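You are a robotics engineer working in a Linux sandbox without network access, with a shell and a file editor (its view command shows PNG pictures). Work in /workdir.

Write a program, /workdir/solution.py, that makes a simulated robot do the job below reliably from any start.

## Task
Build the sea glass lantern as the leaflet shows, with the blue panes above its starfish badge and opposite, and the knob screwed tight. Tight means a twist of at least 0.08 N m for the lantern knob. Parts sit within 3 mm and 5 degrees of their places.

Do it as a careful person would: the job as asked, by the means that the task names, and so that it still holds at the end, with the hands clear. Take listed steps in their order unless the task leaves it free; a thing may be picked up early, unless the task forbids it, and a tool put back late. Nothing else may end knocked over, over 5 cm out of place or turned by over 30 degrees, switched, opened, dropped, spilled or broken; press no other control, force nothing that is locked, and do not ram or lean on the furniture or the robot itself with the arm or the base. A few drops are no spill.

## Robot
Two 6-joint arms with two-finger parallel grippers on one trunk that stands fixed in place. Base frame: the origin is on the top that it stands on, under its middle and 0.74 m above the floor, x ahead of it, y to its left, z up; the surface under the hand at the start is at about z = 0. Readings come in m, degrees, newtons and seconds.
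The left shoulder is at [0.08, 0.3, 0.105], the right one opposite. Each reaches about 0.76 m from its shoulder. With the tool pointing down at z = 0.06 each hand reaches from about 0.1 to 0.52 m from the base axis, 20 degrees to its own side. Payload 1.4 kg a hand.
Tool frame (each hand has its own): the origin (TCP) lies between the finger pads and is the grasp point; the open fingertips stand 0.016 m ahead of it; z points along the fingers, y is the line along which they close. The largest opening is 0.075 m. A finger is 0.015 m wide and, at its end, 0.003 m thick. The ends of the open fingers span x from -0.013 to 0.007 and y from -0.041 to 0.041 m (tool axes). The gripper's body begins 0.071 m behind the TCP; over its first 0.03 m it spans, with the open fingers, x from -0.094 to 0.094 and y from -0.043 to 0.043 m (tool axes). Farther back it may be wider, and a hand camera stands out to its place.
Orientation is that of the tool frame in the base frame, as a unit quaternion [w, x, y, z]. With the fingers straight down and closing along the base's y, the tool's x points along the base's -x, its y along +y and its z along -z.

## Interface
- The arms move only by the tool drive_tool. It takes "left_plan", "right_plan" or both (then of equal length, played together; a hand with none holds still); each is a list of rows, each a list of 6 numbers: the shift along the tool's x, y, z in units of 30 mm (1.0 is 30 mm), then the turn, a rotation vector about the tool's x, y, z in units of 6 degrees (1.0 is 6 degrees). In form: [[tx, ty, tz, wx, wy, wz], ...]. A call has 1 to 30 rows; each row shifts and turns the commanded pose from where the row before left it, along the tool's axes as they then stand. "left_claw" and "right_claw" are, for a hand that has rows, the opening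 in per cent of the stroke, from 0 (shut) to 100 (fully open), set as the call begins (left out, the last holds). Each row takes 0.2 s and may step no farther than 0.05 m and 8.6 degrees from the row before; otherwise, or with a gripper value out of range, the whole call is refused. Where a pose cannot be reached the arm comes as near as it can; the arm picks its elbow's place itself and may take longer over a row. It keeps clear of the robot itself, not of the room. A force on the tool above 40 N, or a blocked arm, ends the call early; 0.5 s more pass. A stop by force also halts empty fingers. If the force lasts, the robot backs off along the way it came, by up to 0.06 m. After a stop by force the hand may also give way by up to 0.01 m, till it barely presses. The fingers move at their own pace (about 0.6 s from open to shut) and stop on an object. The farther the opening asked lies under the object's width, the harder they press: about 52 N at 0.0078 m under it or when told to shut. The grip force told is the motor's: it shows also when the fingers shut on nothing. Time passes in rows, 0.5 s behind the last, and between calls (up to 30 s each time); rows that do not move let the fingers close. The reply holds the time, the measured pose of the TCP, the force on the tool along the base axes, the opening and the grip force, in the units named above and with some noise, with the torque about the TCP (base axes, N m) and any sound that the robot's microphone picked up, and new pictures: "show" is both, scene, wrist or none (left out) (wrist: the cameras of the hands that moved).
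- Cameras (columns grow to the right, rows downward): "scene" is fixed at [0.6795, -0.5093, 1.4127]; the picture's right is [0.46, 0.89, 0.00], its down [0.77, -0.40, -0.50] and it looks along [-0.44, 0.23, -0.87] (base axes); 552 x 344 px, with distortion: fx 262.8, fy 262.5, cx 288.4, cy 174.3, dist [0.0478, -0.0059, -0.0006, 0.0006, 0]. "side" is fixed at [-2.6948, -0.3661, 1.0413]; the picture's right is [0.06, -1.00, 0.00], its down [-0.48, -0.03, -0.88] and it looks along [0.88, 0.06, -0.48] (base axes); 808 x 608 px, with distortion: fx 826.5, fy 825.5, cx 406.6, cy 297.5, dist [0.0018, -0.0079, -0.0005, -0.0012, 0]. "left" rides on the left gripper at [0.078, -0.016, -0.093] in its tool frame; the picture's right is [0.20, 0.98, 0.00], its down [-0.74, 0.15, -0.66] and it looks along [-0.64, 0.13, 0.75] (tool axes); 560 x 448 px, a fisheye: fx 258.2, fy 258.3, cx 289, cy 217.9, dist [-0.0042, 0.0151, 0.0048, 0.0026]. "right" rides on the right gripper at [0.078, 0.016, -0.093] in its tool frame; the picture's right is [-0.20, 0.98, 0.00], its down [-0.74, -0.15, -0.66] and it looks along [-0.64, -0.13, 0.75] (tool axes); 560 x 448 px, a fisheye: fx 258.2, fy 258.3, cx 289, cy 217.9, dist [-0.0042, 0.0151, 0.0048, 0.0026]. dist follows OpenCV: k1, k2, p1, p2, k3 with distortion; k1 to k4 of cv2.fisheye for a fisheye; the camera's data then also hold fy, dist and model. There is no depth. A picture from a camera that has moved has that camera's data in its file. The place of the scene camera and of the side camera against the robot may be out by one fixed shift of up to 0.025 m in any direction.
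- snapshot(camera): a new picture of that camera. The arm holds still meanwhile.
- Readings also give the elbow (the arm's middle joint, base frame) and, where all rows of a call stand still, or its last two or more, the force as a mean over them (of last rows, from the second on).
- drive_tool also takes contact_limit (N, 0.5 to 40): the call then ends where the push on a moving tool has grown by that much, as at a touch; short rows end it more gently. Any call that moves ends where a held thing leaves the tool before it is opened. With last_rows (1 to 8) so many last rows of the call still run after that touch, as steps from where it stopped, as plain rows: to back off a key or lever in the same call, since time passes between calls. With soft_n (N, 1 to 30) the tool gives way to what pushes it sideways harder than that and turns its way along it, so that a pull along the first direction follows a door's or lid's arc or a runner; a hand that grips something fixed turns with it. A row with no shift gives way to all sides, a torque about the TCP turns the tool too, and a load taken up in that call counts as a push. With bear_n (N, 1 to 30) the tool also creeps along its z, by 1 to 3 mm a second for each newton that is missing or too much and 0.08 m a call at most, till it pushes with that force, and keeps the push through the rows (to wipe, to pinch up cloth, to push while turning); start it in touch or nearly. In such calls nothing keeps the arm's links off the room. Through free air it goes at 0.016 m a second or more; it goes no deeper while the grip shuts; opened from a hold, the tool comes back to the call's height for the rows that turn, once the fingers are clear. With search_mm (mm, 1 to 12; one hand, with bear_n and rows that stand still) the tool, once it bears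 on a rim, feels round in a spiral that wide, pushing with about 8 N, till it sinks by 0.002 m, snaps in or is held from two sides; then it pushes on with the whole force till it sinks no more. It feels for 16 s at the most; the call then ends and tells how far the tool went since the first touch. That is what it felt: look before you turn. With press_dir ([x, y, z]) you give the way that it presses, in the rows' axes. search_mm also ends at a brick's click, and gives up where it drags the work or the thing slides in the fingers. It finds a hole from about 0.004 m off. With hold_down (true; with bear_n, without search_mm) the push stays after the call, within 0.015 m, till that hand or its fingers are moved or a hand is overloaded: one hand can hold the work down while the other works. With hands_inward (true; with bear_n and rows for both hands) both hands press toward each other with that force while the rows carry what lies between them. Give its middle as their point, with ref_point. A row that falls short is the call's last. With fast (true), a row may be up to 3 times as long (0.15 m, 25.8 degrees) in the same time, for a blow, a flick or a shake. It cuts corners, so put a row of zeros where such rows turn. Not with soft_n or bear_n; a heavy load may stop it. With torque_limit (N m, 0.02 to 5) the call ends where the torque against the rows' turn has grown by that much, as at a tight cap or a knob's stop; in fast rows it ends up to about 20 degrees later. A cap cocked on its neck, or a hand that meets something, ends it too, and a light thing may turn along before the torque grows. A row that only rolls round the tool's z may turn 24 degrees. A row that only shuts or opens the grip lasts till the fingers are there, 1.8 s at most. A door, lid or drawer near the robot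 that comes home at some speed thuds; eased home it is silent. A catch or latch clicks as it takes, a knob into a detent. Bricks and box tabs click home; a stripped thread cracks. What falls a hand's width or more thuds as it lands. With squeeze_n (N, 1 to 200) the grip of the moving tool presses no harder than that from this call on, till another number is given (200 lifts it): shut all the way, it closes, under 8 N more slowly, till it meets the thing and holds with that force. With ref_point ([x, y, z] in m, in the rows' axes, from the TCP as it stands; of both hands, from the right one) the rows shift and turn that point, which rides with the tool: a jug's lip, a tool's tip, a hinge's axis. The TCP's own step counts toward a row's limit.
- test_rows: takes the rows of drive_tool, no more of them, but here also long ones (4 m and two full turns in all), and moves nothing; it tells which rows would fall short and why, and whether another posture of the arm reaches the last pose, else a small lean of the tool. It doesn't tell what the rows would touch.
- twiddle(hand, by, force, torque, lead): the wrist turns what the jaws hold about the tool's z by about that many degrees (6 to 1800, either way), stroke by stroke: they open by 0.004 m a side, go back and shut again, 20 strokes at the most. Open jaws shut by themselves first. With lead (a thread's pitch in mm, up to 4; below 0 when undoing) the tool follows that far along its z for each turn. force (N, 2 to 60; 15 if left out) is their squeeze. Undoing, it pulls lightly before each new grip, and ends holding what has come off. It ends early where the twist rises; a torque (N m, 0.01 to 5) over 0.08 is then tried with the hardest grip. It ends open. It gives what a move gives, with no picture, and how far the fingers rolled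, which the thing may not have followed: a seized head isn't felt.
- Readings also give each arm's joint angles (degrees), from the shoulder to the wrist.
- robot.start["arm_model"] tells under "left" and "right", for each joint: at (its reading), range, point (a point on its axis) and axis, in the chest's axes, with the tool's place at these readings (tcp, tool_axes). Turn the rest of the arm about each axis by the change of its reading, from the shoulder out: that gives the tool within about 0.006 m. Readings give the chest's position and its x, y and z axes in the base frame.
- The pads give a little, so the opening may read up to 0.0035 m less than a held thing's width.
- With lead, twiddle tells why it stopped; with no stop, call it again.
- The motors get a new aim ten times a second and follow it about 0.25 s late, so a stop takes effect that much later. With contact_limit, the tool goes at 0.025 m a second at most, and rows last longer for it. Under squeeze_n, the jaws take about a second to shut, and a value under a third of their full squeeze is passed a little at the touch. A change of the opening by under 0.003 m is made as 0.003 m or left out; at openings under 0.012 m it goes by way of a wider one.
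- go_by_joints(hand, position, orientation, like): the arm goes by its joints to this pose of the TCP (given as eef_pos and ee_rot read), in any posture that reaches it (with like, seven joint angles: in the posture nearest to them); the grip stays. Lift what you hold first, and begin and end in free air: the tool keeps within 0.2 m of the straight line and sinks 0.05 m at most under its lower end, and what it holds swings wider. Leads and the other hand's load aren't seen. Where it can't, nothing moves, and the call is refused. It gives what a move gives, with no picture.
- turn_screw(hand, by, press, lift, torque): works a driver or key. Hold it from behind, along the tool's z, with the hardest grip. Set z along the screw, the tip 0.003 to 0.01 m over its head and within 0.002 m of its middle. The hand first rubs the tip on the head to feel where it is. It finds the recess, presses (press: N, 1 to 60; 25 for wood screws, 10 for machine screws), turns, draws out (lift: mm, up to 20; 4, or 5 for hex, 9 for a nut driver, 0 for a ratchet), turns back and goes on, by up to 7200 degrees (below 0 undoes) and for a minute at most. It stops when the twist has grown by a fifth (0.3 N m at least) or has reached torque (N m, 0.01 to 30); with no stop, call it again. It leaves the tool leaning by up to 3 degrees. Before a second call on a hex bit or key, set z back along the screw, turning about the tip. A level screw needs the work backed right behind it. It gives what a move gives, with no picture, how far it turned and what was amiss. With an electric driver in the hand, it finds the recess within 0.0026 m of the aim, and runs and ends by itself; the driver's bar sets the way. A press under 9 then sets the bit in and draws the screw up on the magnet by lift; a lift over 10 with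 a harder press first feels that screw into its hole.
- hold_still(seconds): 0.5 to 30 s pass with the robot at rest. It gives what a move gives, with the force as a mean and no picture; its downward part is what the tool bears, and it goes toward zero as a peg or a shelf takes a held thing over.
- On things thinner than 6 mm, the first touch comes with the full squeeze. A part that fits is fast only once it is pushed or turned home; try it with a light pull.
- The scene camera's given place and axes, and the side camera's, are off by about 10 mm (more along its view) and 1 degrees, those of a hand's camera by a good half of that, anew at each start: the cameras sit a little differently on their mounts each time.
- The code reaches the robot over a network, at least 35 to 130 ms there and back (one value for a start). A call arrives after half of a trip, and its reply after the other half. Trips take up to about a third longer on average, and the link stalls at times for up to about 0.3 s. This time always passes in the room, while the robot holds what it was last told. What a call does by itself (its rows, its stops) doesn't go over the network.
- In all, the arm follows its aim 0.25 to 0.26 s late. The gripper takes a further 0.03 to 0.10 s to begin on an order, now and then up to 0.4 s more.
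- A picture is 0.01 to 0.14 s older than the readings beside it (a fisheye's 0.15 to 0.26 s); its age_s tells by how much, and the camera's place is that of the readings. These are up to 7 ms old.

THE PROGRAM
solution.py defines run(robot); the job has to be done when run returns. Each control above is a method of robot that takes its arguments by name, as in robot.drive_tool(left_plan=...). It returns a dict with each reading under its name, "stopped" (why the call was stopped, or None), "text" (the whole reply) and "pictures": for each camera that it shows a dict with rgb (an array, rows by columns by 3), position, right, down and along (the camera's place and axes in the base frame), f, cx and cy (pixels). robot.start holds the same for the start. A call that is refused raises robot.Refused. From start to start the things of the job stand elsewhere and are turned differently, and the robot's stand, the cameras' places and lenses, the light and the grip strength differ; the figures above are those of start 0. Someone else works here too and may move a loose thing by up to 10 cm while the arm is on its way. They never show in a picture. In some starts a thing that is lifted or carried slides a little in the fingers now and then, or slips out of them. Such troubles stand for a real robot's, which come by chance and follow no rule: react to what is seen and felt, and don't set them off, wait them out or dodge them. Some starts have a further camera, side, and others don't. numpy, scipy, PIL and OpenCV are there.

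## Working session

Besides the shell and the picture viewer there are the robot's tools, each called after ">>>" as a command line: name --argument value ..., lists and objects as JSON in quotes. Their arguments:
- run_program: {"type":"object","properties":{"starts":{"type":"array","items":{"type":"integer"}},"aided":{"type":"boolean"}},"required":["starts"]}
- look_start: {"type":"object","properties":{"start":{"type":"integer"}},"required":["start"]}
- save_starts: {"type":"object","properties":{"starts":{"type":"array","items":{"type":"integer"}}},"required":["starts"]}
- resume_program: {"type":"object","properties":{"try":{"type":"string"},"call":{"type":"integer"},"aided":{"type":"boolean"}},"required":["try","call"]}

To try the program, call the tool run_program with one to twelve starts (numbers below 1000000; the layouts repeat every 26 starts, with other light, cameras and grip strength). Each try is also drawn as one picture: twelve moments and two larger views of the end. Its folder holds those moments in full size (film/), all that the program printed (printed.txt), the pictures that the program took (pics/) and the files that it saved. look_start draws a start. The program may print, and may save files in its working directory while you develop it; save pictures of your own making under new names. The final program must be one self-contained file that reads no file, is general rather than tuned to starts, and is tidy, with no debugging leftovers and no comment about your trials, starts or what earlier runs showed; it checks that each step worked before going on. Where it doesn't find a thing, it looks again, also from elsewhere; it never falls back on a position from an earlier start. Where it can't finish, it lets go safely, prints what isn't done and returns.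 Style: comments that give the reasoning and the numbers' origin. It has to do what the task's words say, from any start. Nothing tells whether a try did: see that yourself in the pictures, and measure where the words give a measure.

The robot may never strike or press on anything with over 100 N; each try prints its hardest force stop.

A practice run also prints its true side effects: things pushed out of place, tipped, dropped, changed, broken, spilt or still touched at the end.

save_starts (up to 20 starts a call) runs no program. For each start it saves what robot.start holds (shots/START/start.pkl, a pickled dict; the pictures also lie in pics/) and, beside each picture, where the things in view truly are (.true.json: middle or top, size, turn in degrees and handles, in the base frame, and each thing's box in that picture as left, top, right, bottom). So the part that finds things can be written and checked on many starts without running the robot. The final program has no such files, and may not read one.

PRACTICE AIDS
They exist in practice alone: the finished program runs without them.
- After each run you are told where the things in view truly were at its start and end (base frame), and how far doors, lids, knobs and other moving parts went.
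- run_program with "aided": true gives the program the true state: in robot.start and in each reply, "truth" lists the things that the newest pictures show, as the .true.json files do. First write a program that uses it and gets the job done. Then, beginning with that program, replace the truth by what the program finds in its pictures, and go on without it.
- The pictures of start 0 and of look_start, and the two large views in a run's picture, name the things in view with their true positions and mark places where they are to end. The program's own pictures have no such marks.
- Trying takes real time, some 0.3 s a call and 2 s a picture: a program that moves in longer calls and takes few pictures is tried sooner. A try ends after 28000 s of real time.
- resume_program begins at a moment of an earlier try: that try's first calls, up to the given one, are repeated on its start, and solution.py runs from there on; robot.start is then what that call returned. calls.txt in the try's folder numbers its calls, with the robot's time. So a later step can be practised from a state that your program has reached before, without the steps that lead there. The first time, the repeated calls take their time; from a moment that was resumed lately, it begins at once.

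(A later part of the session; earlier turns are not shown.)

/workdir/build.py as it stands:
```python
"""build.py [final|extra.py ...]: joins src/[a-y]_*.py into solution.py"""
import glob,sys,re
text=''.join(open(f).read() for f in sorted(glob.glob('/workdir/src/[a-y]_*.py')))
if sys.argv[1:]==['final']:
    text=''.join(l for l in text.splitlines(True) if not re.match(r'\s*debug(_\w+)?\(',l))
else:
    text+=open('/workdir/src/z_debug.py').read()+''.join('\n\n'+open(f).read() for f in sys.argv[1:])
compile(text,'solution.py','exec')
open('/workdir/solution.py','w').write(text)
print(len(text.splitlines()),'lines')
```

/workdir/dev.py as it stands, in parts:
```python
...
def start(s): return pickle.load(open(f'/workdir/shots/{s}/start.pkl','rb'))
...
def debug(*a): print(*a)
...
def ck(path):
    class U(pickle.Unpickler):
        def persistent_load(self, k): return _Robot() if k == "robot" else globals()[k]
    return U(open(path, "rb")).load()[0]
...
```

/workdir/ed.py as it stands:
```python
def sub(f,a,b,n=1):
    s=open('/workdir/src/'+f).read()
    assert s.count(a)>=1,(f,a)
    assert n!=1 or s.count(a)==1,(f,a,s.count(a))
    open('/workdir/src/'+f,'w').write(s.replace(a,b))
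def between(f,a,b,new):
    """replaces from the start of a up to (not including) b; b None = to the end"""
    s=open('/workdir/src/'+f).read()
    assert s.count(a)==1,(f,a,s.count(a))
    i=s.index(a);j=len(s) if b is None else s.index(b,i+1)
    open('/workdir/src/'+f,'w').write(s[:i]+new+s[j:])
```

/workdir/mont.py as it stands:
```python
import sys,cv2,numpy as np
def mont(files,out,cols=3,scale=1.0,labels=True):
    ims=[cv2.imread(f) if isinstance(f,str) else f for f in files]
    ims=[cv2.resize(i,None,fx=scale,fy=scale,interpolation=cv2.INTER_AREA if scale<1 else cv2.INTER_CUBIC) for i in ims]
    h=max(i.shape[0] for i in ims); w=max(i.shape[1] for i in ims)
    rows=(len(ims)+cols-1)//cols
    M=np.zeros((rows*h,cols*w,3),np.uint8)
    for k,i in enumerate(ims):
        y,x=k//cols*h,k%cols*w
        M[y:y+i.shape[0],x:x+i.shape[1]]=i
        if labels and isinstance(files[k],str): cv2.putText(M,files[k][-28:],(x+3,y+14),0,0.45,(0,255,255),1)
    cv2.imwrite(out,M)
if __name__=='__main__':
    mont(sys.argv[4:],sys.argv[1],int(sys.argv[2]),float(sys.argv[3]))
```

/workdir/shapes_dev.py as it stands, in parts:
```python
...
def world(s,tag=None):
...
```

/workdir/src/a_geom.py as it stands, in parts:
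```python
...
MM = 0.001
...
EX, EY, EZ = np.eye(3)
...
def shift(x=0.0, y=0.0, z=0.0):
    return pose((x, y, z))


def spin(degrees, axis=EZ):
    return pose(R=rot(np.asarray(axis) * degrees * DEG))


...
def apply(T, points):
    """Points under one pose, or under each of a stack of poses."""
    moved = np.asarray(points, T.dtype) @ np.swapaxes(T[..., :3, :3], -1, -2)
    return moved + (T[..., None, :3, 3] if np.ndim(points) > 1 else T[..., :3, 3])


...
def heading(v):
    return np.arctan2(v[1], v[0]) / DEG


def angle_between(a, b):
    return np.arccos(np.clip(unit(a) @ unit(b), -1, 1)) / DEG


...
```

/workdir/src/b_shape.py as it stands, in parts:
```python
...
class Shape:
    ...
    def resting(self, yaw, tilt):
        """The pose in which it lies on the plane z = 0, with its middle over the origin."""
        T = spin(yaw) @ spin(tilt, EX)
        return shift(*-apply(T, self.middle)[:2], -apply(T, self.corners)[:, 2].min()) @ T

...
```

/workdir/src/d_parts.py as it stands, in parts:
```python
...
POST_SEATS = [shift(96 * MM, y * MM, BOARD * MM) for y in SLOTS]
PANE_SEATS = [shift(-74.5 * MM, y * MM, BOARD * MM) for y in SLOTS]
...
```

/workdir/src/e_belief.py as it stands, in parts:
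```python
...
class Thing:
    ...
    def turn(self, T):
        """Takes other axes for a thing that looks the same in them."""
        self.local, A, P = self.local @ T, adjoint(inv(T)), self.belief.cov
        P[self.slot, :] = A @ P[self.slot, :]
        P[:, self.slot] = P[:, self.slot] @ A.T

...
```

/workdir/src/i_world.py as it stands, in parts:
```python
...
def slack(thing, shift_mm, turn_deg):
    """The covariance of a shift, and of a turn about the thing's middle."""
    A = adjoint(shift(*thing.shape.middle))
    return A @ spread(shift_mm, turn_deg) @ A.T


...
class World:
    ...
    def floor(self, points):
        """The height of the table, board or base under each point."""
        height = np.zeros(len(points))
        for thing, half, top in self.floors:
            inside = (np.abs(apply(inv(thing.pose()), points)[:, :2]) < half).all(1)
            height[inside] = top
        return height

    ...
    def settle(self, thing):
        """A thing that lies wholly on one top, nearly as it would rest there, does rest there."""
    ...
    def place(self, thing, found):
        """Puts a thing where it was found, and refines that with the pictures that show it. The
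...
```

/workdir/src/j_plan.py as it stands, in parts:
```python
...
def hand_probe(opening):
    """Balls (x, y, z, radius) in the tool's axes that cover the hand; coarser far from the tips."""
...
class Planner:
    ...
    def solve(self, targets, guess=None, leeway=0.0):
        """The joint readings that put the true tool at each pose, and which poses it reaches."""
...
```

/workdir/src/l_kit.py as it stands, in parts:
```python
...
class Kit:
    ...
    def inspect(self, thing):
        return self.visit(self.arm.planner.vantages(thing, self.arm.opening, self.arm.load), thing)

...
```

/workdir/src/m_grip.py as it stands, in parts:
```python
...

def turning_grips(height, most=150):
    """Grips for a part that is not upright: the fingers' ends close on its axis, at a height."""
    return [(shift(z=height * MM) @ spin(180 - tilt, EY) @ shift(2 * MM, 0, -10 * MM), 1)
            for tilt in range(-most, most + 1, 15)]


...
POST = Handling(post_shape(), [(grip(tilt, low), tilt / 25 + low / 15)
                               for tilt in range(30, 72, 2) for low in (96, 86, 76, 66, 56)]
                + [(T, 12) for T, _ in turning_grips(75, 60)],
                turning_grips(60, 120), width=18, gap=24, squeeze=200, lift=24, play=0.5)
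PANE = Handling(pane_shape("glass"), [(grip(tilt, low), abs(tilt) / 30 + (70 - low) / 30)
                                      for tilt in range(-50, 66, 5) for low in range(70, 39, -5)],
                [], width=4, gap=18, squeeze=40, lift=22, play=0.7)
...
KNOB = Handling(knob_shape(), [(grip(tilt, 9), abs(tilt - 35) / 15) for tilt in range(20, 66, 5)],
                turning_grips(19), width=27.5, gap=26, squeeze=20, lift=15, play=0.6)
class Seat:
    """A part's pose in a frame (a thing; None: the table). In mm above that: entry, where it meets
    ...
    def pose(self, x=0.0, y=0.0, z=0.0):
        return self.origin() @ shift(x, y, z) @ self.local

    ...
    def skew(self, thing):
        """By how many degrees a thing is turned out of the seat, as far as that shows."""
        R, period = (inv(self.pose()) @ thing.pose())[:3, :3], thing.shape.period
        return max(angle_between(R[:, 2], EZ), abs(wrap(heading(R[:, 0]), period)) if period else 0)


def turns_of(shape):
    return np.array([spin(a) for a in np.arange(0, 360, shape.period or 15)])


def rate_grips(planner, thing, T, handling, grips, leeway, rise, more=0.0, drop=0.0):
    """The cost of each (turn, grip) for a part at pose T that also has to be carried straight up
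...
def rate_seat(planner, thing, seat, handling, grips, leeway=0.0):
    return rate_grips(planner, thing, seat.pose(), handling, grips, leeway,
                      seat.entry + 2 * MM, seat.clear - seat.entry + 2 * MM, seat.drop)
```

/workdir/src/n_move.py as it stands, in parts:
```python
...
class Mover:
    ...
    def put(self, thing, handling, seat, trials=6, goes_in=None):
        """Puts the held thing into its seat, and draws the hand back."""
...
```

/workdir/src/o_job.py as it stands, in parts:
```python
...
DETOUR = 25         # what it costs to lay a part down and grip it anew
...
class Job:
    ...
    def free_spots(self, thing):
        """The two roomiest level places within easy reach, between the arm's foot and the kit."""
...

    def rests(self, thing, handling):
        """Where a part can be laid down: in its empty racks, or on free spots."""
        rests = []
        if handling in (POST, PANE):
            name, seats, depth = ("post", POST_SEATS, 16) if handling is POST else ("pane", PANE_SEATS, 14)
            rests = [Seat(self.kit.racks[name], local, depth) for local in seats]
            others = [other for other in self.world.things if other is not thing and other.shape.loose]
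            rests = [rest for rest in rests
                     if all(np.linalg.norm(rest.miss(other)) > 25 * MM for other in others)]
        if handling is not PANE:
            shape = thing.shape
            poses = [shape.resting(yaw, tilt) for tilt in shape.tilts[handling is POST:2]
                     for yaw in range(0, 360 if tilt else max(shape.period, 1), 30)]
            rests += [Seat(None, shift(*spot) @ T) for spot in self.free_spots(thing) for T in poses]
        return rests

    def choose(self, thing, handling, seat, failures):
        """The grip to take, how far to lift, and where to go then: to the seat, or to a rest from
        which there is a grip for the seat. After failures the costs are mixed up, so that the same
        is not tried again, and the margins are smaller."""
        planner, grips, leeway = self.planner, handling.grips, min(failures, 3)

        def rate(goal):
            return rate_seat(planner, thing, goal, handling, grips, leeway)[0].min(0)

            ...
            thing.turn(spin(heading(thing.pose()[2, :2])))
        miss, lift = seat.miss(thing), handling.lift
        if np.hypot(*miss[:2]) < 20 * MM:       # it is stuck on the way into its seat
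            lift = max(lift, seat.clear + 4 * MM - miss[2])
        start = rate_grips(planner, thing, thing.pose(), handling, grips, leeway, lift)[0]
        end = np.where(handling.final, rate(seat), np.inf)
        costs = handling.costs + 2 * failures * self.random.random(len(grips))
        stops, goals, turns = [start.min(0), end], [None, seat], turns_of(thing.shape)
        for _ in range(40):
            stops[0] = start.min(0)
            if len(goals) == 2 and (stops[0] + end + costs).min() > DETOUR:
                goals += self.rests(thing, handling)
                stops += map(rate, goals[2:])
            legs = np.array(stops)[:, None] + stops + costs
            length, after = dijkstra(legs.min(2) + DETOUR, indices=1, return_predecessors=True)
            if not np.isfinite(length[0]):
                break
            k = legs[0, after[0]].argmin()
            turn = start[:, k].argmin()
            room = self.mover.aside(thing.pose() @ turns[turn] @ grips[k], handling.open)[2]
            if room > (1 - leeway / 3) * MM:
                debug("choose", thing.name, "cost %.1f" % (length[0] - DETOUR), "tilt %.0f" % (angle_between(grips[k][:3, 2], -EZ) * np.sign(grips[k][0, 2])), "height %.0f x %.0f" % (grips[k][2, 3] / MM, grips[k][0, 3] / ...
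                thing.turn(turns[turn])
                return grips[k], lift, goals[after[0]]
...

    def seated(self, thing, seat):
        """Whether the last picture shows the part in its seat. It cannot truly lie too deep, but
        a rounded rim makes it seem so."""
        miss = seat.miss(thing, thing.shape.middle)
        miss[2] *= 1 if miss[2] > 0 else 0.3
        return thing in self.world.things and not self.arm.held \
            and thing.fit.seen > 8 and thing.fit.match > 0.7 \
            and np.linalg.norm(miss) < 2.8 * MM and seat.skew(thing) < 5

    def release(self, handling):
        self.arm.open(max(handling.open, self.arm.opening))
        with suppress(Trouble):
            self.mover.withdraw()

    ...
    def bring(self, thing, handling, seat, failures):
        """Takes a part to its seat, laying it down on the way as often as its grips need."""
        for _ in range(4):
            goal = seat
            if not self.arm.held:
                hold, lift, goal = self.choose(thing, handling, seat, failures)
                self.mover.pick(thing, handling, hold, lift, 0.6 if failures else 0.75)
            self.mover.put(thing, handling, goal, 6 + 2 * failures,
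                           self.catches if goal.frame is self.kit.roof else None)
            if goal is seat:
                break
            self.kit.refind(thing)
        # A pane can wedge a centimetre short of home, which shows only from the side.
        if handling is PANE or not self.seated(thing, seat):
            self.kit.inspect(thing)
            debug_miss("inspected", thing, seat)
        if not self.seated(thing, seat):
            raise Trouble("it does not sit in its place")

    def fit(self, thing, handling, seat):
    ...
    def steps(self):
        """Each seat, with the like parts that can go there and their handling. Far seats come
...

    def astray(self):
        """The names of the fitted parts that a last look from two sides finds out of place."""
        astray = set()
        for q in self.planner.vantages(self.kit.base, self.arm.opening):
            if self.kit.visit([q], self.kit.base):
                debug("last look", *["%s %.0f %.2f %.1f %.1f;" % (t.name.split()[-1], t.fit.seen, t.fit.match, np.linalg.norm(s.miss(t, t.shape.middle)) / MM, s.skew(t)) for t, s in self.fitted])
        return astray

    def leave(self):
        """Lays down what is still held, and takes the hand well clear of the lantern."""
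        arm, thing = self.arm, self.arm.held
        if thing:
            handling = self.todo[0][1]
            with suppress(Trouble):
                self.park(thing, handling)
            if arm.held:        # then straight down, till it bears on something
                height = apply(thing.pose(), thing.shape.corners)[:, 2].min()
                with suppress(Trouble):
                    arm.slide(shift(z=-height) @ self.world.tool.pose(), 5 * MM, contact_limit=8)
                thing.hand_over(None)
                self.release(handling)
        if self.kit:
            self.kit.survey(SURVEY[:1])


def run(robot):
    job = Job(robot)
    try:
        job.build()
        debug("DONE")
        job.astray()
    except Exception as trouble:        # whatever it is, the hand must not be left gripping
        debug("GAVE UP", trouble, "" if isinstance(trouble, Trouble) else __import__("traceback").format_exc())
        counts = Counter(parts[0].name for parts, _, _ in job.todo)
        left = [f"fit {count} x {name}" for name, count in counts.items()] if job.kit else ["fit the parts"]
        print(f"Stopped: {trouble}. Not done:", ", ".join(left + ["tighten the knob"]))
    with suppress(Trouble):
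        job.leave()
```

```bash
cd /workdir && for d in runs/02[0-8]_*; do n=$(grep -c "^=====" $d/log.txt 2>/dev/null); s=$(grep -h "TROUBLE.*slipped" $d/log.txt 2>/dev/null | sed 's/TROUBLE the //; s/ slipped.*//' | tr '\n' ','); [ -n "$s" ] && echo "$d steps $n: $s"; done; ls -d runs/02[0-8]_* | wc -l; cat runs/02[0-8]_*/log.txt | grep -c "^in hand"; grep -h "refind knob\|TROUBLE" runs/028_start10/log.txt | head -5; sed -n 1,134p src/j_plan.py
```

```text
runs/021_start36 steps 11: candle holder,
runs/025_start143 steps 13: top frame,
runs/025_start155 steps 13: top frame,top frame,
runs/026_start139 steps 8: post,
runs/028_start20 steps 7: candle holder,blue pane,
runs/028_start21 steps 13: roof,
62
551
refind knob moved 1.6 tilt 180
TROUBLE the hand finds no way to take the knob to its place
refind knob moved 1.6 tilt 179
TROUBLE the hand finds no way to take the knob to its place
refind knob moved 0.8 tilt 179


# ----------------------------------------------------------------------------------------------
# Planning. The arm does not keep clear of the room by itself.
# ----------------------------------------------------------------------------------------------

def thin(points, cell):
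    return points[np.unique(np.floor(points / cell), axis=0, return_index=True)[1]]


@lru_cache(None)
def hand_probe(opening):
    """Balls (x, y, z, radius) in the tool's axes that cover the hand; coarser far from the tips."""
    shape = hand_shape(opening)
    points = np.vstack([shape.corners, shape.points, shape.skin[0]])
    zones = ((-20, 20, 5, 0), (-62.5, -20, 11, 2), (-200, -62.5, 20, 7))
    balls = []
    for low, high, cell, radius in zones:
        own = thin(points[(points[:, 2] >= low * MM) & (points[:, 2] < high * MM)], cell * MM)
        balls.append(np.c_[own, np.full(len(own), radius * MM)])
    # The camera is a cube of 36 mm on a bracket, and looks toward the fingers.
    cube = np.array(np.meshgrid(*[(-12, 0, 12)] * 3)).reshape(3, -1).T
    cube = apply(spin(11.5) @ spin(-41, EY), cube) + (86, 18, -102)
    camera = np.vstack([np.c_[cube, np.full(len(cube), 11)], (55, 10, -100, 22), (25, 5, -92, 20)])
    return np.vstack(balls + [camera * MM])


class Planner:
    def __init__(self, world, start):
        self.world, self.chain, self.tool = world, world.chain, world.tool
        # Room is left for corrections, and the elbow stays off its stretch (at 14 degrees).
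        self.limits = self.chain.limits + (2.5, -2.5)
        self.limits[2, 0] = 24
        self.limits[4] = 15, 165
        # The mast between the arms has a round foot, and leans back.
        mast = Shape()
        mast.drum((53, 0), (53, 50), (35, 110))
        mast.solid([(x - 0.27 * (z - 100), y, z) for x in (-25, 25) for y in (-25, 25) for z in (100, 700)])
        other = Shape()
        other.block((-115, 115), (-65, 65), (-260, 25))
        # The arm's own foot is a plate with the first motor on it, and the shoulder above that.
        foot = Shape()
        foot.solid([(40 * x, y * wide, z) for x, y in CORNERS for wide, z in ((100, 0), (100, 20), (40, 70))])
        foot.drum((55, 60), (55, 150))
        self.fixed = [(mast.finish(), shift(-0.015)), (other.finish(), reading_pose(start, "left")),
                      (foot.finish(), shift(*self.chain.points[0, :2]))]
        random = np.random.default_rng(0)
        self.resorts = self.solve(np.array([
            self.stance(*random.uniform((-60, 0.18, 0.17, 10, -30), (90, 0.42, 0.33, 60, 30)))
            for _ in range(300)]))
        self.resorts = self.resorts[0][self.resorts[1]]

    def stance(self, azimuth, reach, height, tilt, roll):
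        """A tool pose about the arm's first axis, with the fingers leaning outward by tilt."""
        return shift(*self.chain.points[0, :2]) @ spin(azimuth) @ shift(reach, 0, height) \
            @ spin(180 - tilt, EY) @ spin(roll)

    def solve(self, targets, guess=None, leeway=0.0):
        """The joint readings that put the true tool at each pose, and which poses it reaches."""
        if guess is None:
            guess = np.tile([0.0, 25, 80, 50, 90, 0], (len(targets), 1))
            away = apply(targets, (-0.044, 0, -0.17)) - self.chain.points[0]
            guess[:, 0] = np.arctan2(away[:, 1], away[:, 0]) / DEG
        q, reached = self.chain.solve(targets, guess, self.tool.mount, self.limits + (-8, 8))
        q = q - self.tool.bend(q - self.tool.bend(q))
        return q, reached & (self.spare(q) > -leeway)

    def nearest(self, target, q):
        """The joint readings near q for a pose; at a joint's limit the tool leans instead."""
        low, high = (self.limits + (-2, 2)).T
        weights = np.repeat([1, 0.02], 3)
        for _ in range(3):
            T, J = self.chain.jacobian(q + self.tool.bend(q), self.tool.mount)
            miss = np.r_[target[:3, 3] - T[:3, 3], rotvec(target[:3, :3] @ T[:3, :3].T)]
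            q = q + lsq_linear(J * weights[:, None] / MM, miss * weights / MM, (low - q, high - q), "bvls").x
        return q

    def lever(self, q, spot):
        """Where a spot of the tool is, and how it moves for each degree of the three large joints."""
        T, J = self.chain.jacobian(q + self.tool.bend(q), self.tool.mount)
        return apply(T, spot), J[:3, :3] + np.cross(J[3:, :3].T, T[:3, :3] @ spot).T

    def raised(self, q, spot, height):
        """The joint angles that lift a spot of the tool with the wrist left as it is, by a height
        or as far as the elbow allows."""
        goal = self.lever(q, spot)[0]
        for _ in range(8):
            goal = goal + height / 8 * EZ
            point, J = self.lever(q, spot)
            higher = q + np.r_[np.linalg.solve(J, goal - point), 0, 0, 0]
            if higher[2] < self.limits[2, 0] - 4:
                break
            q = higher
        return q

    def spare(self, q):
        """How far the joints are from their limits, in degrees."""
        return np.minimum(q - self.limits[:, 0], self.limits[:, 1] - q).min(-1)

    def obstacles(self, ignore=()):
        return self.fixed + [(thing.shape, thing.pose()) for thing in self.world.things
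                             if thing.parent is not self.world.hand and thing not in ignore]

    def clearance(self, q, opening, obstacles, load=None):
        """For each row of q, how far the arm stays from the table and the obstacles, up to
        30 mm. The load is a shape with its pose in the hand."""
        T, joints, _ = self.chain.links(q + self.tool.bend(q), self.tool.mount)
        balls = hand_probe(round(opening / MM))
        if load is not None:
            points = apply(load[1], load[0].cloud)
            balls = np.vstack([balls, np.c_[points, np.zeros(len(points))]])
        # The wrist's two motors and the forearm.
        links = [joints[:, 4]] + [joints[:, 3] + s * (joints[:, 2] - joints[:, 3])
                                  for s in np.linspace(0, 1, 6)]
        points = np.concatenate([apply(T, balls[:, :3]), np.stack(links, 1)], 1).astype(np.float32)
        radii = np.r_[balls[:, 3], [0.05] * len(links)].astype(np.float32)
        lows = points[..., 2] - radii
        room = np.minimum(lows.min(1), 30 * MM)
        # The hand may meet its own upper arm, which the robot keeps some 60 mm clear.
        own, upper = points[:, :len(balls)] - joints[:, None, 1], joints[:, 2] - joints[:, 1]
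        share = np.clip(own @ upper[..., None] / (upper ** 2).sum(1)[:, None, None], 0, 1)
        apart = np.linalg.norm(own - share * upper[:, None], axis=2) - balls[:, 3]
        room = np.minimum(room, apart.min(1) - 60 * MM)
        for shape, place in obstacles:
            corners = apply(place, shape.corners)
            rows, columns = np.nonzero(lows < corners[:, 2].max() + 30 * MM)
            own = apply(inv(place).astype(np.float32), points[rows, columns])
            box = np.maximum(shape.low - own, own - shape.high).max(1) - radii[columns]
            near = box < room[rows]
            if near.any():
                gap = np.maximum(shape.distance(own[near]) - radii[columns[near]], box[near])
                np.minimum.at(room, rows[near], gap)
        return room
```

View /workdir/runs/028_start20/L089.jpg

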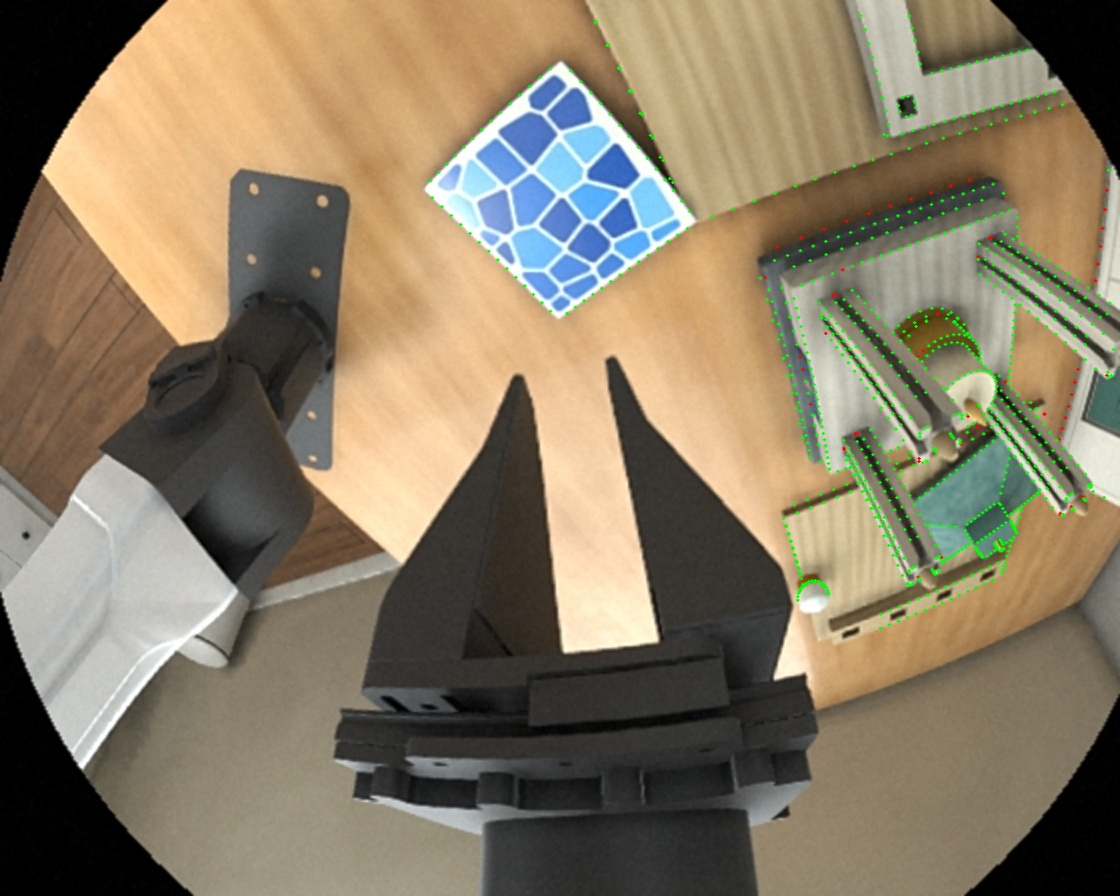

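```bash
cd /workdir && ls runs/028_start10 | grep ck_ | tr '\n' ' '; grep -n "CHECKPOINT" runs/028_start10/log.txt | tail -2; cat > t44.py <<'E'
from dev import *
job=ck(sys.argv[1]);w=job.world;pl=job.planner;k=job.kit.knob
print(k.pose(), angle_between(k.pose()[:3,2],EZ))
w.settle(k)
k.turn(spin(heading(k.pose()[2,:2])))
print(k.pose())
H=KNOB
tilts=[round(angle_between(g[:3,2],-EZ)*np.sign(g[0,2])) for g in H.grips]
print(tilts)
st=rate_grips(pl,k,k.pose(),H,H.grips,0,H.lift)[0].min(0);print('start',st)
seat=job.todo[0][2]
print('end',rate_seat(pl,k,seat,H,H.grips)[0].min(0))
print(job.free_spots(k))
for r in job.rests(k,H)[:13]:
    print(r.local[:3,3],r.local[:3,2],rate_seat(pl,k,r,H,H.grips)[0].min(0).round(0))
E
python t44.py runs/028_start10/ck_12.pkl
```

```text
ck_1.pkl ck_10.pkl ck_11.pkl ck_12.pkl ck_2.pkl ck_3.pkl ck_4.pkl ck_5.pkl ck_6.pkl ck_7.pkl ck_8.pkl ck_9.pkl 632:CHECKPOINT 11 call 243
674:CHECKPOINT 12 call 261
[[-0.51  -0.725 -0.463  0.409]
 [-0.86   0.433  0.269 -0.401]
 [ 0.005  0.535 -0.845  0.03 ]
 [ 0.     0.     0.     1.   ]] 147.63688006838717
[[-0.729  0.504 -0.463  0.409]
 [ 0.425  0.864  0.27  -0.401]
 [ 0.536  0.    -0.844  0.029]
 [ 0.     0.     0.     1.   ]]
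[20, 25, 30, 35, 40, 45, 50, 55, 60, 65, -150, -135, -120, -105, -90, -75, -60, -45, -30, -15, 0, 15, 30, 45, 60, 75, 90, 105, 120, 135, 150]
start [  inf   inf   inf   inf   inf   inf   inf   inf   inf   inf 0.737 1.598 2.732 3.574   inf   inf   inf   inf   inf   inf   inf   inf   inf   inf   inf   inf   inf   inf   inf   inf   inf]
end [ 8.362  0.06   0.062  0.063  0.064  0.065  0.067  0.068  0.069  0.069    inf    inf    inf    inf    inf    inf  0.404  0.352  2.897    inf    inf 14.04   0.062  0.066  0.069  0.073    inf
    inf    inf    inf    inf]
[array([ 0.335, -0.385,  0.   ]), array([ 0.23 , -0.07 ,  0.008])]
[ 0.335 -0.385  0.   ] [0. 0. 1.] [ 0.  0.  0.  0.  0.  0. inf inf inf inf inf inf inf inf inf inf inf inf  0.  0.  0.  0.  0.  0. inf inf inf inf inf inf inf]
[ 0.335 -0.37   0.015] [ 0.    -0.999 -0.035] [inf inf inf inf inf inf inf inf  5.  4. inf inf inf 10.  1.  3. inf inf inf inf inf inf inf inf  1.  1.  1.  9. 14. inf inf]
[ 0.327 -0.372  0.015] [ 0.5   -0.865 -0.035] [inf inf inf inf inf inf inf inf 15.  3. inf inf inf inf inf inf inf inf inf inf inf inf inf inf 12.  1.  1.  1.  2.  3. inf]
[ 0.322 -0.377  0.015] [ 0.865 -0.5   -0.035] [inf inf inf inf inf inf inf inf inf 15. inf inf inf inf inf inf inf inf inf inf inf inf inf inf inf  1.  1.  1.  2.  3. inf]
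[ 0.32  -0.385  0.015] [ 0.999 -0.    -0.035] [inf inf inf inf inf inf inf inf inf 14. inf inf inf inf inf inf inf inf inf inf inf inf inf inf inf  1.  1.  1.  2.  3. inf]
[ 0.322 -0.393  0.015] [ 0.865  0.5   -0.035] [inf inf inf inf inf inf inf inf inf  3. inf inf  6. inf inf inf inf inf inf inf inf inf inf inf inf  1.  1.  1.  2.  3. inf]
[ 0.327 -0.398  0.015] [ 0.5    0.865 -0.035] [inf inf inf inf inf inf inf inf inf inf inf inf  1.  1.  1.  2. inf inf inf inf inf inf inf inf inf 18.  1.  1.  3.  3. inf]
[ 0.335 -0.4    0.015] [ 0.     0.999 -0.035] [inf inf inf inf inf inf inf inf inf inf inf inf  1.  1.  1. 11. inf inf inf inf inf inf inf inf inf 10.  1.  2. inf inf inf]
[ 0.343 -0.398  0.015] [-0.5    0.865 -0.035] [inf inf inf inf inf inf inf inf  9. inf inf inf  9.  1.  1.  2.  3. inf inf inf inf inf inf inf  6. inf inf inf inf inf inf]
[ 0.348 -0.393  0.015] [-0.865  0.5   -0.035] [inf inf inf inf inf inf inf inf inf inf inf inf 12.  1.  1.  2.  3. inf inf inf inf inf inf inf inf inf inf inf inf inf inf]
[ 0.35  -0.385  0.015] [-0.999  0.    -0.035] [inf inf inf inf inf inf inf inf inf inf inf inf 13.  1.  1.  2.  3. inf inf inf inf inf inf inf inf inf inf inf inf inf inf]
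[ 0.348 -0.377  0.015] [-0.865 -0.5   -0.035] [inf inf inf inf inf inf inf inf  6.  7. inf inf  1.  1.  1.  2.  3. inf inf inf inf inf inf inf  3. 14. inf inf inf inf inf]
[ 0.343 -0.372  0.015] [-0.5   -0.865 -0.035] [inf inf inf inf inf inf inf inf  5.  4. inf inf inf  4.  1.  2.  3. inf inf inf inf inf inf inf  1.  1.  1.  2. 16. inf inf]
```

```bash
cd /workdir && cat > t44.py <<'E'
from dev import *
job=ck(sys.argv[1]);w=job.world;pl=job.planner;k=job.kit.knob
k.put(None,shift(0.407,-0.398)@k.shape.resting(0,180),slack(k,1,1))
H=KNOB
tilts=np.array([round(angle_between(g[:3,2],-EZ)*np.sign(g[0,2])) for g in H.grips])
st=rate_grips(pl,k,k.pose(),H,H.grips,0,H.lift)[0].min(0);print('start',dict(zip(tilts[np.isfinite(st)],st[np.isfinite(st)].round(1))))
seat=job.todo[0][2]
for r in job.rests(k,H)[:13]:
    c=rate_seat(pl,k,r,H,H.grips)[0].min(0)
    print(r.local[:3,3],r.local[:3,2],dict(zip(tilts[np.isfinite(c)].tolist(),c[np.isfinite(c)].round(0).tolist())))
for tilt in (-150,-135,-120,-105,105,120,135,150):
    g=turning_grips(19)[(tilt+150)//15][0]
    for name,T in (('upside',k.pose()),('lying',shift(.335,-.385)@k.shape.resting(150,92))):
        hands=T@turns_of(k.shape)@g
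        ok=(hands[:,2,2]<-0.0)&(np.abs(hands[:,2,1])<0.45)
        q,r=pl.solve(hands[ok]) if ok.any() else (np.zeros((0,6)),np.zeros(0,bool))
        low=[(apply(h,hand_probe(28)[:,:3])[:,2]-hand_probe(28)[:,3]).min() for h in hands[ok]]
        print(tilt,name,ok.sum(),r.sum(),'down',hands[ok][:,2,2].min().round(2) if ok.any() else None,'low %.1f'%(max(low,default=0)/MM))
E
python t44.py runs/028_start10/ck_12.pkl
```

```text
start {np.int64(-150): np.float64(4.6), np.int64(-135): np.float64(5.6), np.int64(150): np.float64(1.9)}
[ 0.335 -0.385  0.   ] [0. 0. 1.] {20: 0.0, 25: 0.0, 30: 0.0, 35: 0.0, 40: 0.0, 45: 0.0, -30: 0.0, -15: 0.0, 0: 0.0, 15: 0.0}
[ 0.335 -0.37   0.015] [ 0.    -0.999 -0.035] {60: 1.0, 65: 4.0, -105: 10.0, -90: 1.0, -75: 3.0, 75: 1.0, 90: 1.0, 105: 9.0, 120: 14.0}
[ 0.327 -0.372  0.015] [ 0.5   -0.865 -0.035] {60: 12.0, 65: 3.0, 75: 1.0, 90: 1.0, 105: 1.0, 120: 2.0, 135: 3.0}
[ 0.322 -0.377  0.015] [ 0.865 -0.5   -0.035] {65: 15.0, 75: 1.0, 90: 1.0, 105: 1.0, 120: 2.0, 135: 3.0}
[ 0.32  -0.385  0.015] [ 0.999 -0.    -0.035] {65: 14.0, 75: 1.0, 90: 1.0, 105: 1.0, 120: 2.0, 135: 3.0}
[ 0.322 -0.393  0.015] [ 0.865  0.5   -0.035] {65: 3.0, -120: 6.0, 75: 1.0, 90: 1.0, 105: 1.0, 120: 2.0, 135: 3.0}
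[ 0.327 -0.398  0.015] [ 0.5    0.865 -0.035] {-120: 1.0, -105: 1.0, -90: 1.0, -75: 2.0, 75: 18.0, 90: 1.0, 105: 1.0, 120: 3.0, 135: 3.0}
[ 0.335 -0.4    0.015] [ 0.     0.999 -0.035] {-120: 1.0, -105: 1.0, -90: 1.0, -75: 11.0, 75: 10.0, 90: 1.0, 105: 2.0}
[ 0.343 -0.398  0.015] [-0.5    0.865 -0.035] {60: 6.0, -120: 9.0, -105: 1.0, -90: 1.0, -75: 2.0, -60: 3.0}
[ 0.348 -0.393  0.015] [-0.865  0.5   -0.035] {-120: 12.0, -105: 1.0, -90: 1.0, -75: 2.0, -60: 3.0}
[ 0.35  -0.385  0.015] [-0.999  0.    -0.035] {-120: 13.0, -105: 1.0, -90: 1.0, -75: 2.0, -60: 3.0}
[ 0.348 -0.377  0.015] [-0.865 -0.5   -0.035] {60: 3.0, 65: 7.0, -120: 1.0, -105: 1.0, -90: 1.0, -75: 2.0, -60: 3.0, 75: 14.0}
[ 0.343 -0.372  0.015] [-0.5   -0.865 -0.035] {60: 1.0, 65: 4.0, -105: 4.0, -90: 1.0, -75: 2.0, -60: 3.0, 75: 1.0, 90: 1.0, 105: 2.0, 120: 16.0}
-150 upside 24 14 down -0.87 low 2.2
-150 lying 3 3 down -0.53 low -42.0
-135 upside 24 13 down -0.71 low 1.4
-135 lying 3 3 down -0.73 low -14.6
-120 upside 24 11 down -0.5 low -35.5
-120 lying 3 3 down -0.88 low 8.0
-105 upside 24 8 down -0.26 low -73.5
-105 lying 3 3 down -0.97 low 7.9
105 upside 24 3 down -0.26 low -71.2
105 lying 3 3 down -0.97 low 6.4
120 upside 24 6 down -0.5 low -47.8
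120 lying 3 3 down -0.88 low 4.8
135 upside 24 8 down -0.71 low -20.9
135 lying 3 3 down -0.73 low 3.9
150 upside 24 10 down -0.87 low 5.7
150 lying 3 2 down -0.53 low -24.1
```

```bash
cd /workdir && python - <<'E'
from ed import *
f='o_job.py'
sub(f,'''            shape = thing.shape
            poses = [shape.resting(yaw, tilt) for tilt in shape.tilts[handling is POST:2]
                     for yaw in range(0, 360 if tilt else max(shape.period, 1), 30)]
''','''            # Low over the table the hand turns a part by 80 degrees at most. So one that is upside
            # down is let go at 105 degrees, from where it tips onto its side.
            shape = thing.shape
            tilts = shape.tilts[handling is POST:2] + (105,) * bool(thing.pose()[2, 2] < -0.95)
            poses = [shape.resting(yaw, tilt) for tilt in tilts
                     for yaw in range(0, 360 if tilt else max(shape.period, 1), 30)]
''')
between(f,'''    def seated(self, thing, seat):''','''    def release(''','''    def seated(self, thing, seat):
        """Whether the last picture shows the part in its seat."""
        return thing in self.world.things and not self.arm.held \\
            and thing.fit.seen > 8 and thing.fit.match > 0.7 and seat.holds(thing)

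''')
between(f,'''    def astray(self):''','''    def leave(''','''    def astray(self):
        """The parts under the knob that a last look from two sides finds out of place."""
        self.kit.inspect(self.kit.base)
        debug("last look", *["%s %.0f %.2f %.1f %.1f;" % (t.name.split()[-1], t.fit.seen, t.fit.match, np.linalg.norm(s.miss(t, t.shape.middle)) / MM, s.skew(t)) for t, s in self.fitted])
        return [thing.name for thing, seat in self.fitted[:-1]
                if not seat.holds(thing) or thing.fit.seen > 15 and thing.fit.match < 0.4]

''')
sub(f,'''        job.astray()
''','''        for name in job.astray():
            print(f"Not done: the {name} no longer sits in its place")
''')
f='m_grip.py'
sub(f,'''

def turns_of(shape):''','''
    def holds(self, thing):
        """Within the task's 3 mm and 5 degrees. It cannot truly lie too deep, but a rounded rim
        makes it seem so."""
        miss = self.miss(thing, thing.shape.middle)
        miss[2] *= 1 if miss[2] > 0 else 0.3
        return np.linalg.norm(miss) < 2.8 * MM and self.skew(thing) < 5


def turns_of(shape):''')
E
cat > t45.py <<'E'
"""can a part that lies so and so be brought to its seat? t45.py ck name tilt"""
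from dev import *
import dev
job=ck(sys.argv[1]);w=job.world;pl=job.planner;parts,H,seat=job.todo[0];k=parts[0];print(k.name)
rng=np.random.default_rng(1)
for tilt in map(float,sys.argv[2:]):
  for x,y in ((0.407,-0.398),(0.335,-0.385),(0.25,-0.25),(0.2,-0.15),(0.24,-0.08),(0.46,-0.35)):
    k.put(None,shift(x,y,w.floor(np.array([[x,y,0]]))[0])@k.shape.resting(rng.uniform(0,360),tilt),slack(k,1,1))
    print(tilt,x,y,end=' ')
    try: job.choose(k,H,seat,0)
    except Trouble as t: print(t)
E
python t45.py runs/028_start10/ck_12.pkl 180 2>&1 | cut -c1-150; cat > t46.py <<'E'
from dev import *
job=ck('runs/028_start10/ck_1.pkl');w=job.world;pl=job.planner
parts,H,seat=job.steps()[0];k=parts[0];print(k.name)
rng=np.random.default_rng(1)
for tilt in (180,90):
  for x,y in ((0.335,-0.385),(0.25,-0.25),(0.2,-0.15),(0.2,-0.06)):
    k.put(None,shift(x,y,w.floor(np.array([[x,y,0]]))[0])@k.shape.resting(rng.uniform(0,360),tilt),slack(k,1,1))
    print(tilt,x,y,end=' ')
    try: job.choose(k,H,seat,0)
    except Trouble as t: print(t)
E
python t46.py | cut -c1-150
```

```text
knob
180.0 0.407 -0.398 choose knob cost 62.5 tilt 150 height 9 x -3 goal 45 [ 0.48  0.84 -0.26  0.22 -0.08  0.03]
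180.0 0.335 -0.385 choose knob cost 62.5 tilt 150 height 9 x -3 goal 45 [ 0.48  0.84 -0.26  0.22 -0.08  0.03]
180.0 0.25 -0.25 choose knob cost 62.5 tilt 150 height 9 x -3 goal 45 [ 0.48  0.84 -0.26  0.22 -0.08  0.03]
180.0 0.2 -0.15 the hand finds no way to take the knob to its place
180.0 0.24 -0.08 choose knob cost 65.1 tilt -135 height 13 x 8 goal 21 [ 0.    0.97 -0.26  0.34 -0.4   0.02]
180.0 0.46 -0.35 choose knob cost 62.5 tilt 150 height 9 x -3 goal 45 [ 0.48  0.84 -0.26  0.22 -0.08  0.03]
candle holder
180 0.335 -0.385 the hand finds no way to take the candle holder to its place
180 0.25 -0.25 the hand finds no way to take the candle holder to its place
180 0.2 -0.15 the hand finds no way to take the candle holder to its place
180 0.2 -0.06 the hand finds no way to take the candle holder to its place
90 0.335 -0.385 the hand finds no way to take the candle holder to its place
90 0.25 -0.25 the hand finds no way to take the candle holder to its place
90 0.2 -0.15 the hand finds no way to take the candle holder to its place
90 0.2 -0.06 the hand finds no way to take the candle holder to its place
```

```bash
cd /workdir && python - <<'E'
from ed import *
f='o_job.py'
between(f,'''    def rests(self, thing, handling):''','''    def choose(''','''    def rests(self, thing, handling, unsteady=False):
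        """Where a part can be laid down: in its empty racks, or on free spots. Low over the table
        the hand turns a part by 80 degrees at most, so a round one may have to be let go unsteady,
        at 20 or 110 degrees, from where it tips upright or onto its side."""
        rests, shape = [], thing.shape
        tilts = shape.tilts[:2] if handling not in (POST, PANE) else (90,) * (handling is POST)
        if unsteady:
            tilts = () if shape.period else (20, 110) + shape.tilts[2:]
        elif handling in (POST, PANE):
            name, seats, depth = ("post", POST_SEATS, 16) if handling is POST else ("pane", PANE_SEATS, 14)
            rests = [Seat(self.kit.racks[name], local, depth) for local in seats]
            others = [other for other in self.world.things if other is not thing and other.shape.loose]
            rests = [rest for rest in rests
                     if all(np.linalg.norm(rest.miss(other)) > 25 * MM for other in others)]
        poses = [shape.resting(yaw, tilt) for tilt in tilts
                 for yaw in range(0, 360 if tilt % 180 else max(shape.period, 1), 30)]
        return rests + [Seat(None, shift(*spot) @ T) for spot in self.free_spots(thing) for T in poses]

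''')
sub(f,'''        for _ in range(40):
            stops[0] = start.min(0)
            if len(goals) == 2 and (stops[0] + end + costs).min() > DETOUR:
                goals += self.rests(thing, handling)
                stops += map(rate, goals[2:])
            legs = np.array(stops)[:, None] + stops + costs
            length, after = dijkstra(legs.min(2) + DETOUR, indices=1, return_predecessors=True)
''','''        # Rests are weighed if the direct way is dear, and unsteady ones if there is no other.
        reserves = [(2 * DETOUR, False), (10 * DETOUR, True)]
        for _ in range(40):
            stops[0] = start.min(0)
            legs = np.array(stops)[:, None] + stops + costs
            length, after = dijkstra(legs.min(2) + DETOUR, indices=1, return_predecessors=True)
            if reserves and length[0] > reserves[0][0]:
                goals += self.rests(thing, handling, reserves.pop(0)[1])
                stops += map(rate, goals[len(stops):])
                continue
''')
sub(f,"        for _ in range(4):\n            goal = seat","        for _ in range(5):\n            goal = seat")
sub('m_grip.py',"def turning_grips(height, most=150):","def turning_grips(height, most=165):")
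E
time python t45.py runs/028_start10/ck_12.pkl 180 2>&1 | cut -c1-150; time python t46.py | cut -c1-150
```

```text
knob
180.0 0.407 -0.398 choose knob cost 62.3 tilt 150 height 9 x -3 goal 81 [ 0.81  0.47 -0.34  0.22 -0.08  0.03]
180.0 0.335 -0.385 choose knob cost 62.3 tilt 150 height 9 x -3 goal 81 [ 0.81  0.47 -0.34  0.22 -0.08  0.03]
180.0 0.25 -0.25 choose knob cost 62.3 tilt 150 height 9 x -3 goal 81 [ 0.81  0.47 -0.34  0.22 -0.08  0.03]
180.0 0.2 -0.15 choose knob cost 74.8 tilt -150 height 11 x 7 goal 98 [-0.56  0.   -0.83  0.24 -0.07  0.04]
180.0 0.24 -0.08 choose knob cost 65.0 tilt -135 height 13 x 8 goal 80 [ 0.94 -0.   -0.34  0.22 -0.07  0.03]
180.0 0.46 -0.35 choose knob cost 62.3 tilt 150 height 9 x -3 goal 81 [ 0.81  0.47 -0.34  0.22 -0.08  0.03]
candle holder
180 0.335 -0.385 choose candle holder cost 84.4 tilt 150 height 1 x -3 goal 42 [ 0.81 -0.47 -0.34  0.3  -0.33  0.03]
180 0.25 -0.25 choose candle holder cost 84.4 tilt 150 height 1 x -3 goal 42 [ 0.81 -0.47 -0.34  0.3  -0.33  0.03]
180 0.2 -0.15 choose candle holder cost 90.0 tilt -150 height 3 x 7 goal 72 [-0.47  0.81 -0.34  0.25 -0.27  0.03]
180 0.2 -0.06 choose candle holder cost 90.0 tilt -150 height 3 x 7 goal 72 [-0.47  0.81 -0.34  0.25 -0.27  0.03]
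90 0.335 -0.385 choose candle holder cost 39.3 tilt 60 height 14 x -10 goal 30 [ 0.3  -0.17  0.94  0.3  -0.34  0.01]
90 0.25 -0.25 choose candle holder cost 56.1 tilt 90 height 9 x -10 goal 17 [ 0.5  -0.87  0.    0.24 -0.26  0.02]
90 0.2 -0.15 choose candle holder cost 55.8 tilt -90 height 13 x 10 goal 11 [-0.87  0.5   0.    0.31 -0.35  0.02]
90 0.2 -0.06 choose candle holder cost 60.8 tilt 135 height 3 x -6 goal 17 [ 0.5  -0.87  0.    0.24 -0.26  0.02]
real	2m7.078s
user	3m28.292s
sys	0m3.400s

real	3m33.256s
user	6m22.947s
sys	0m8.027s
```

```bash
cd /workdir && python - <<'E'
from ed import *
sub('o_job.py',"tilts = shape.tilts[:2] if handling not in (POST, PANE) else (90,) * (handling is POST)","tilts = {POST: (90,), PANE: ()}.get(handling, shape.tilts[:2])")
E
python build.py
```

```text
2637 lines
```

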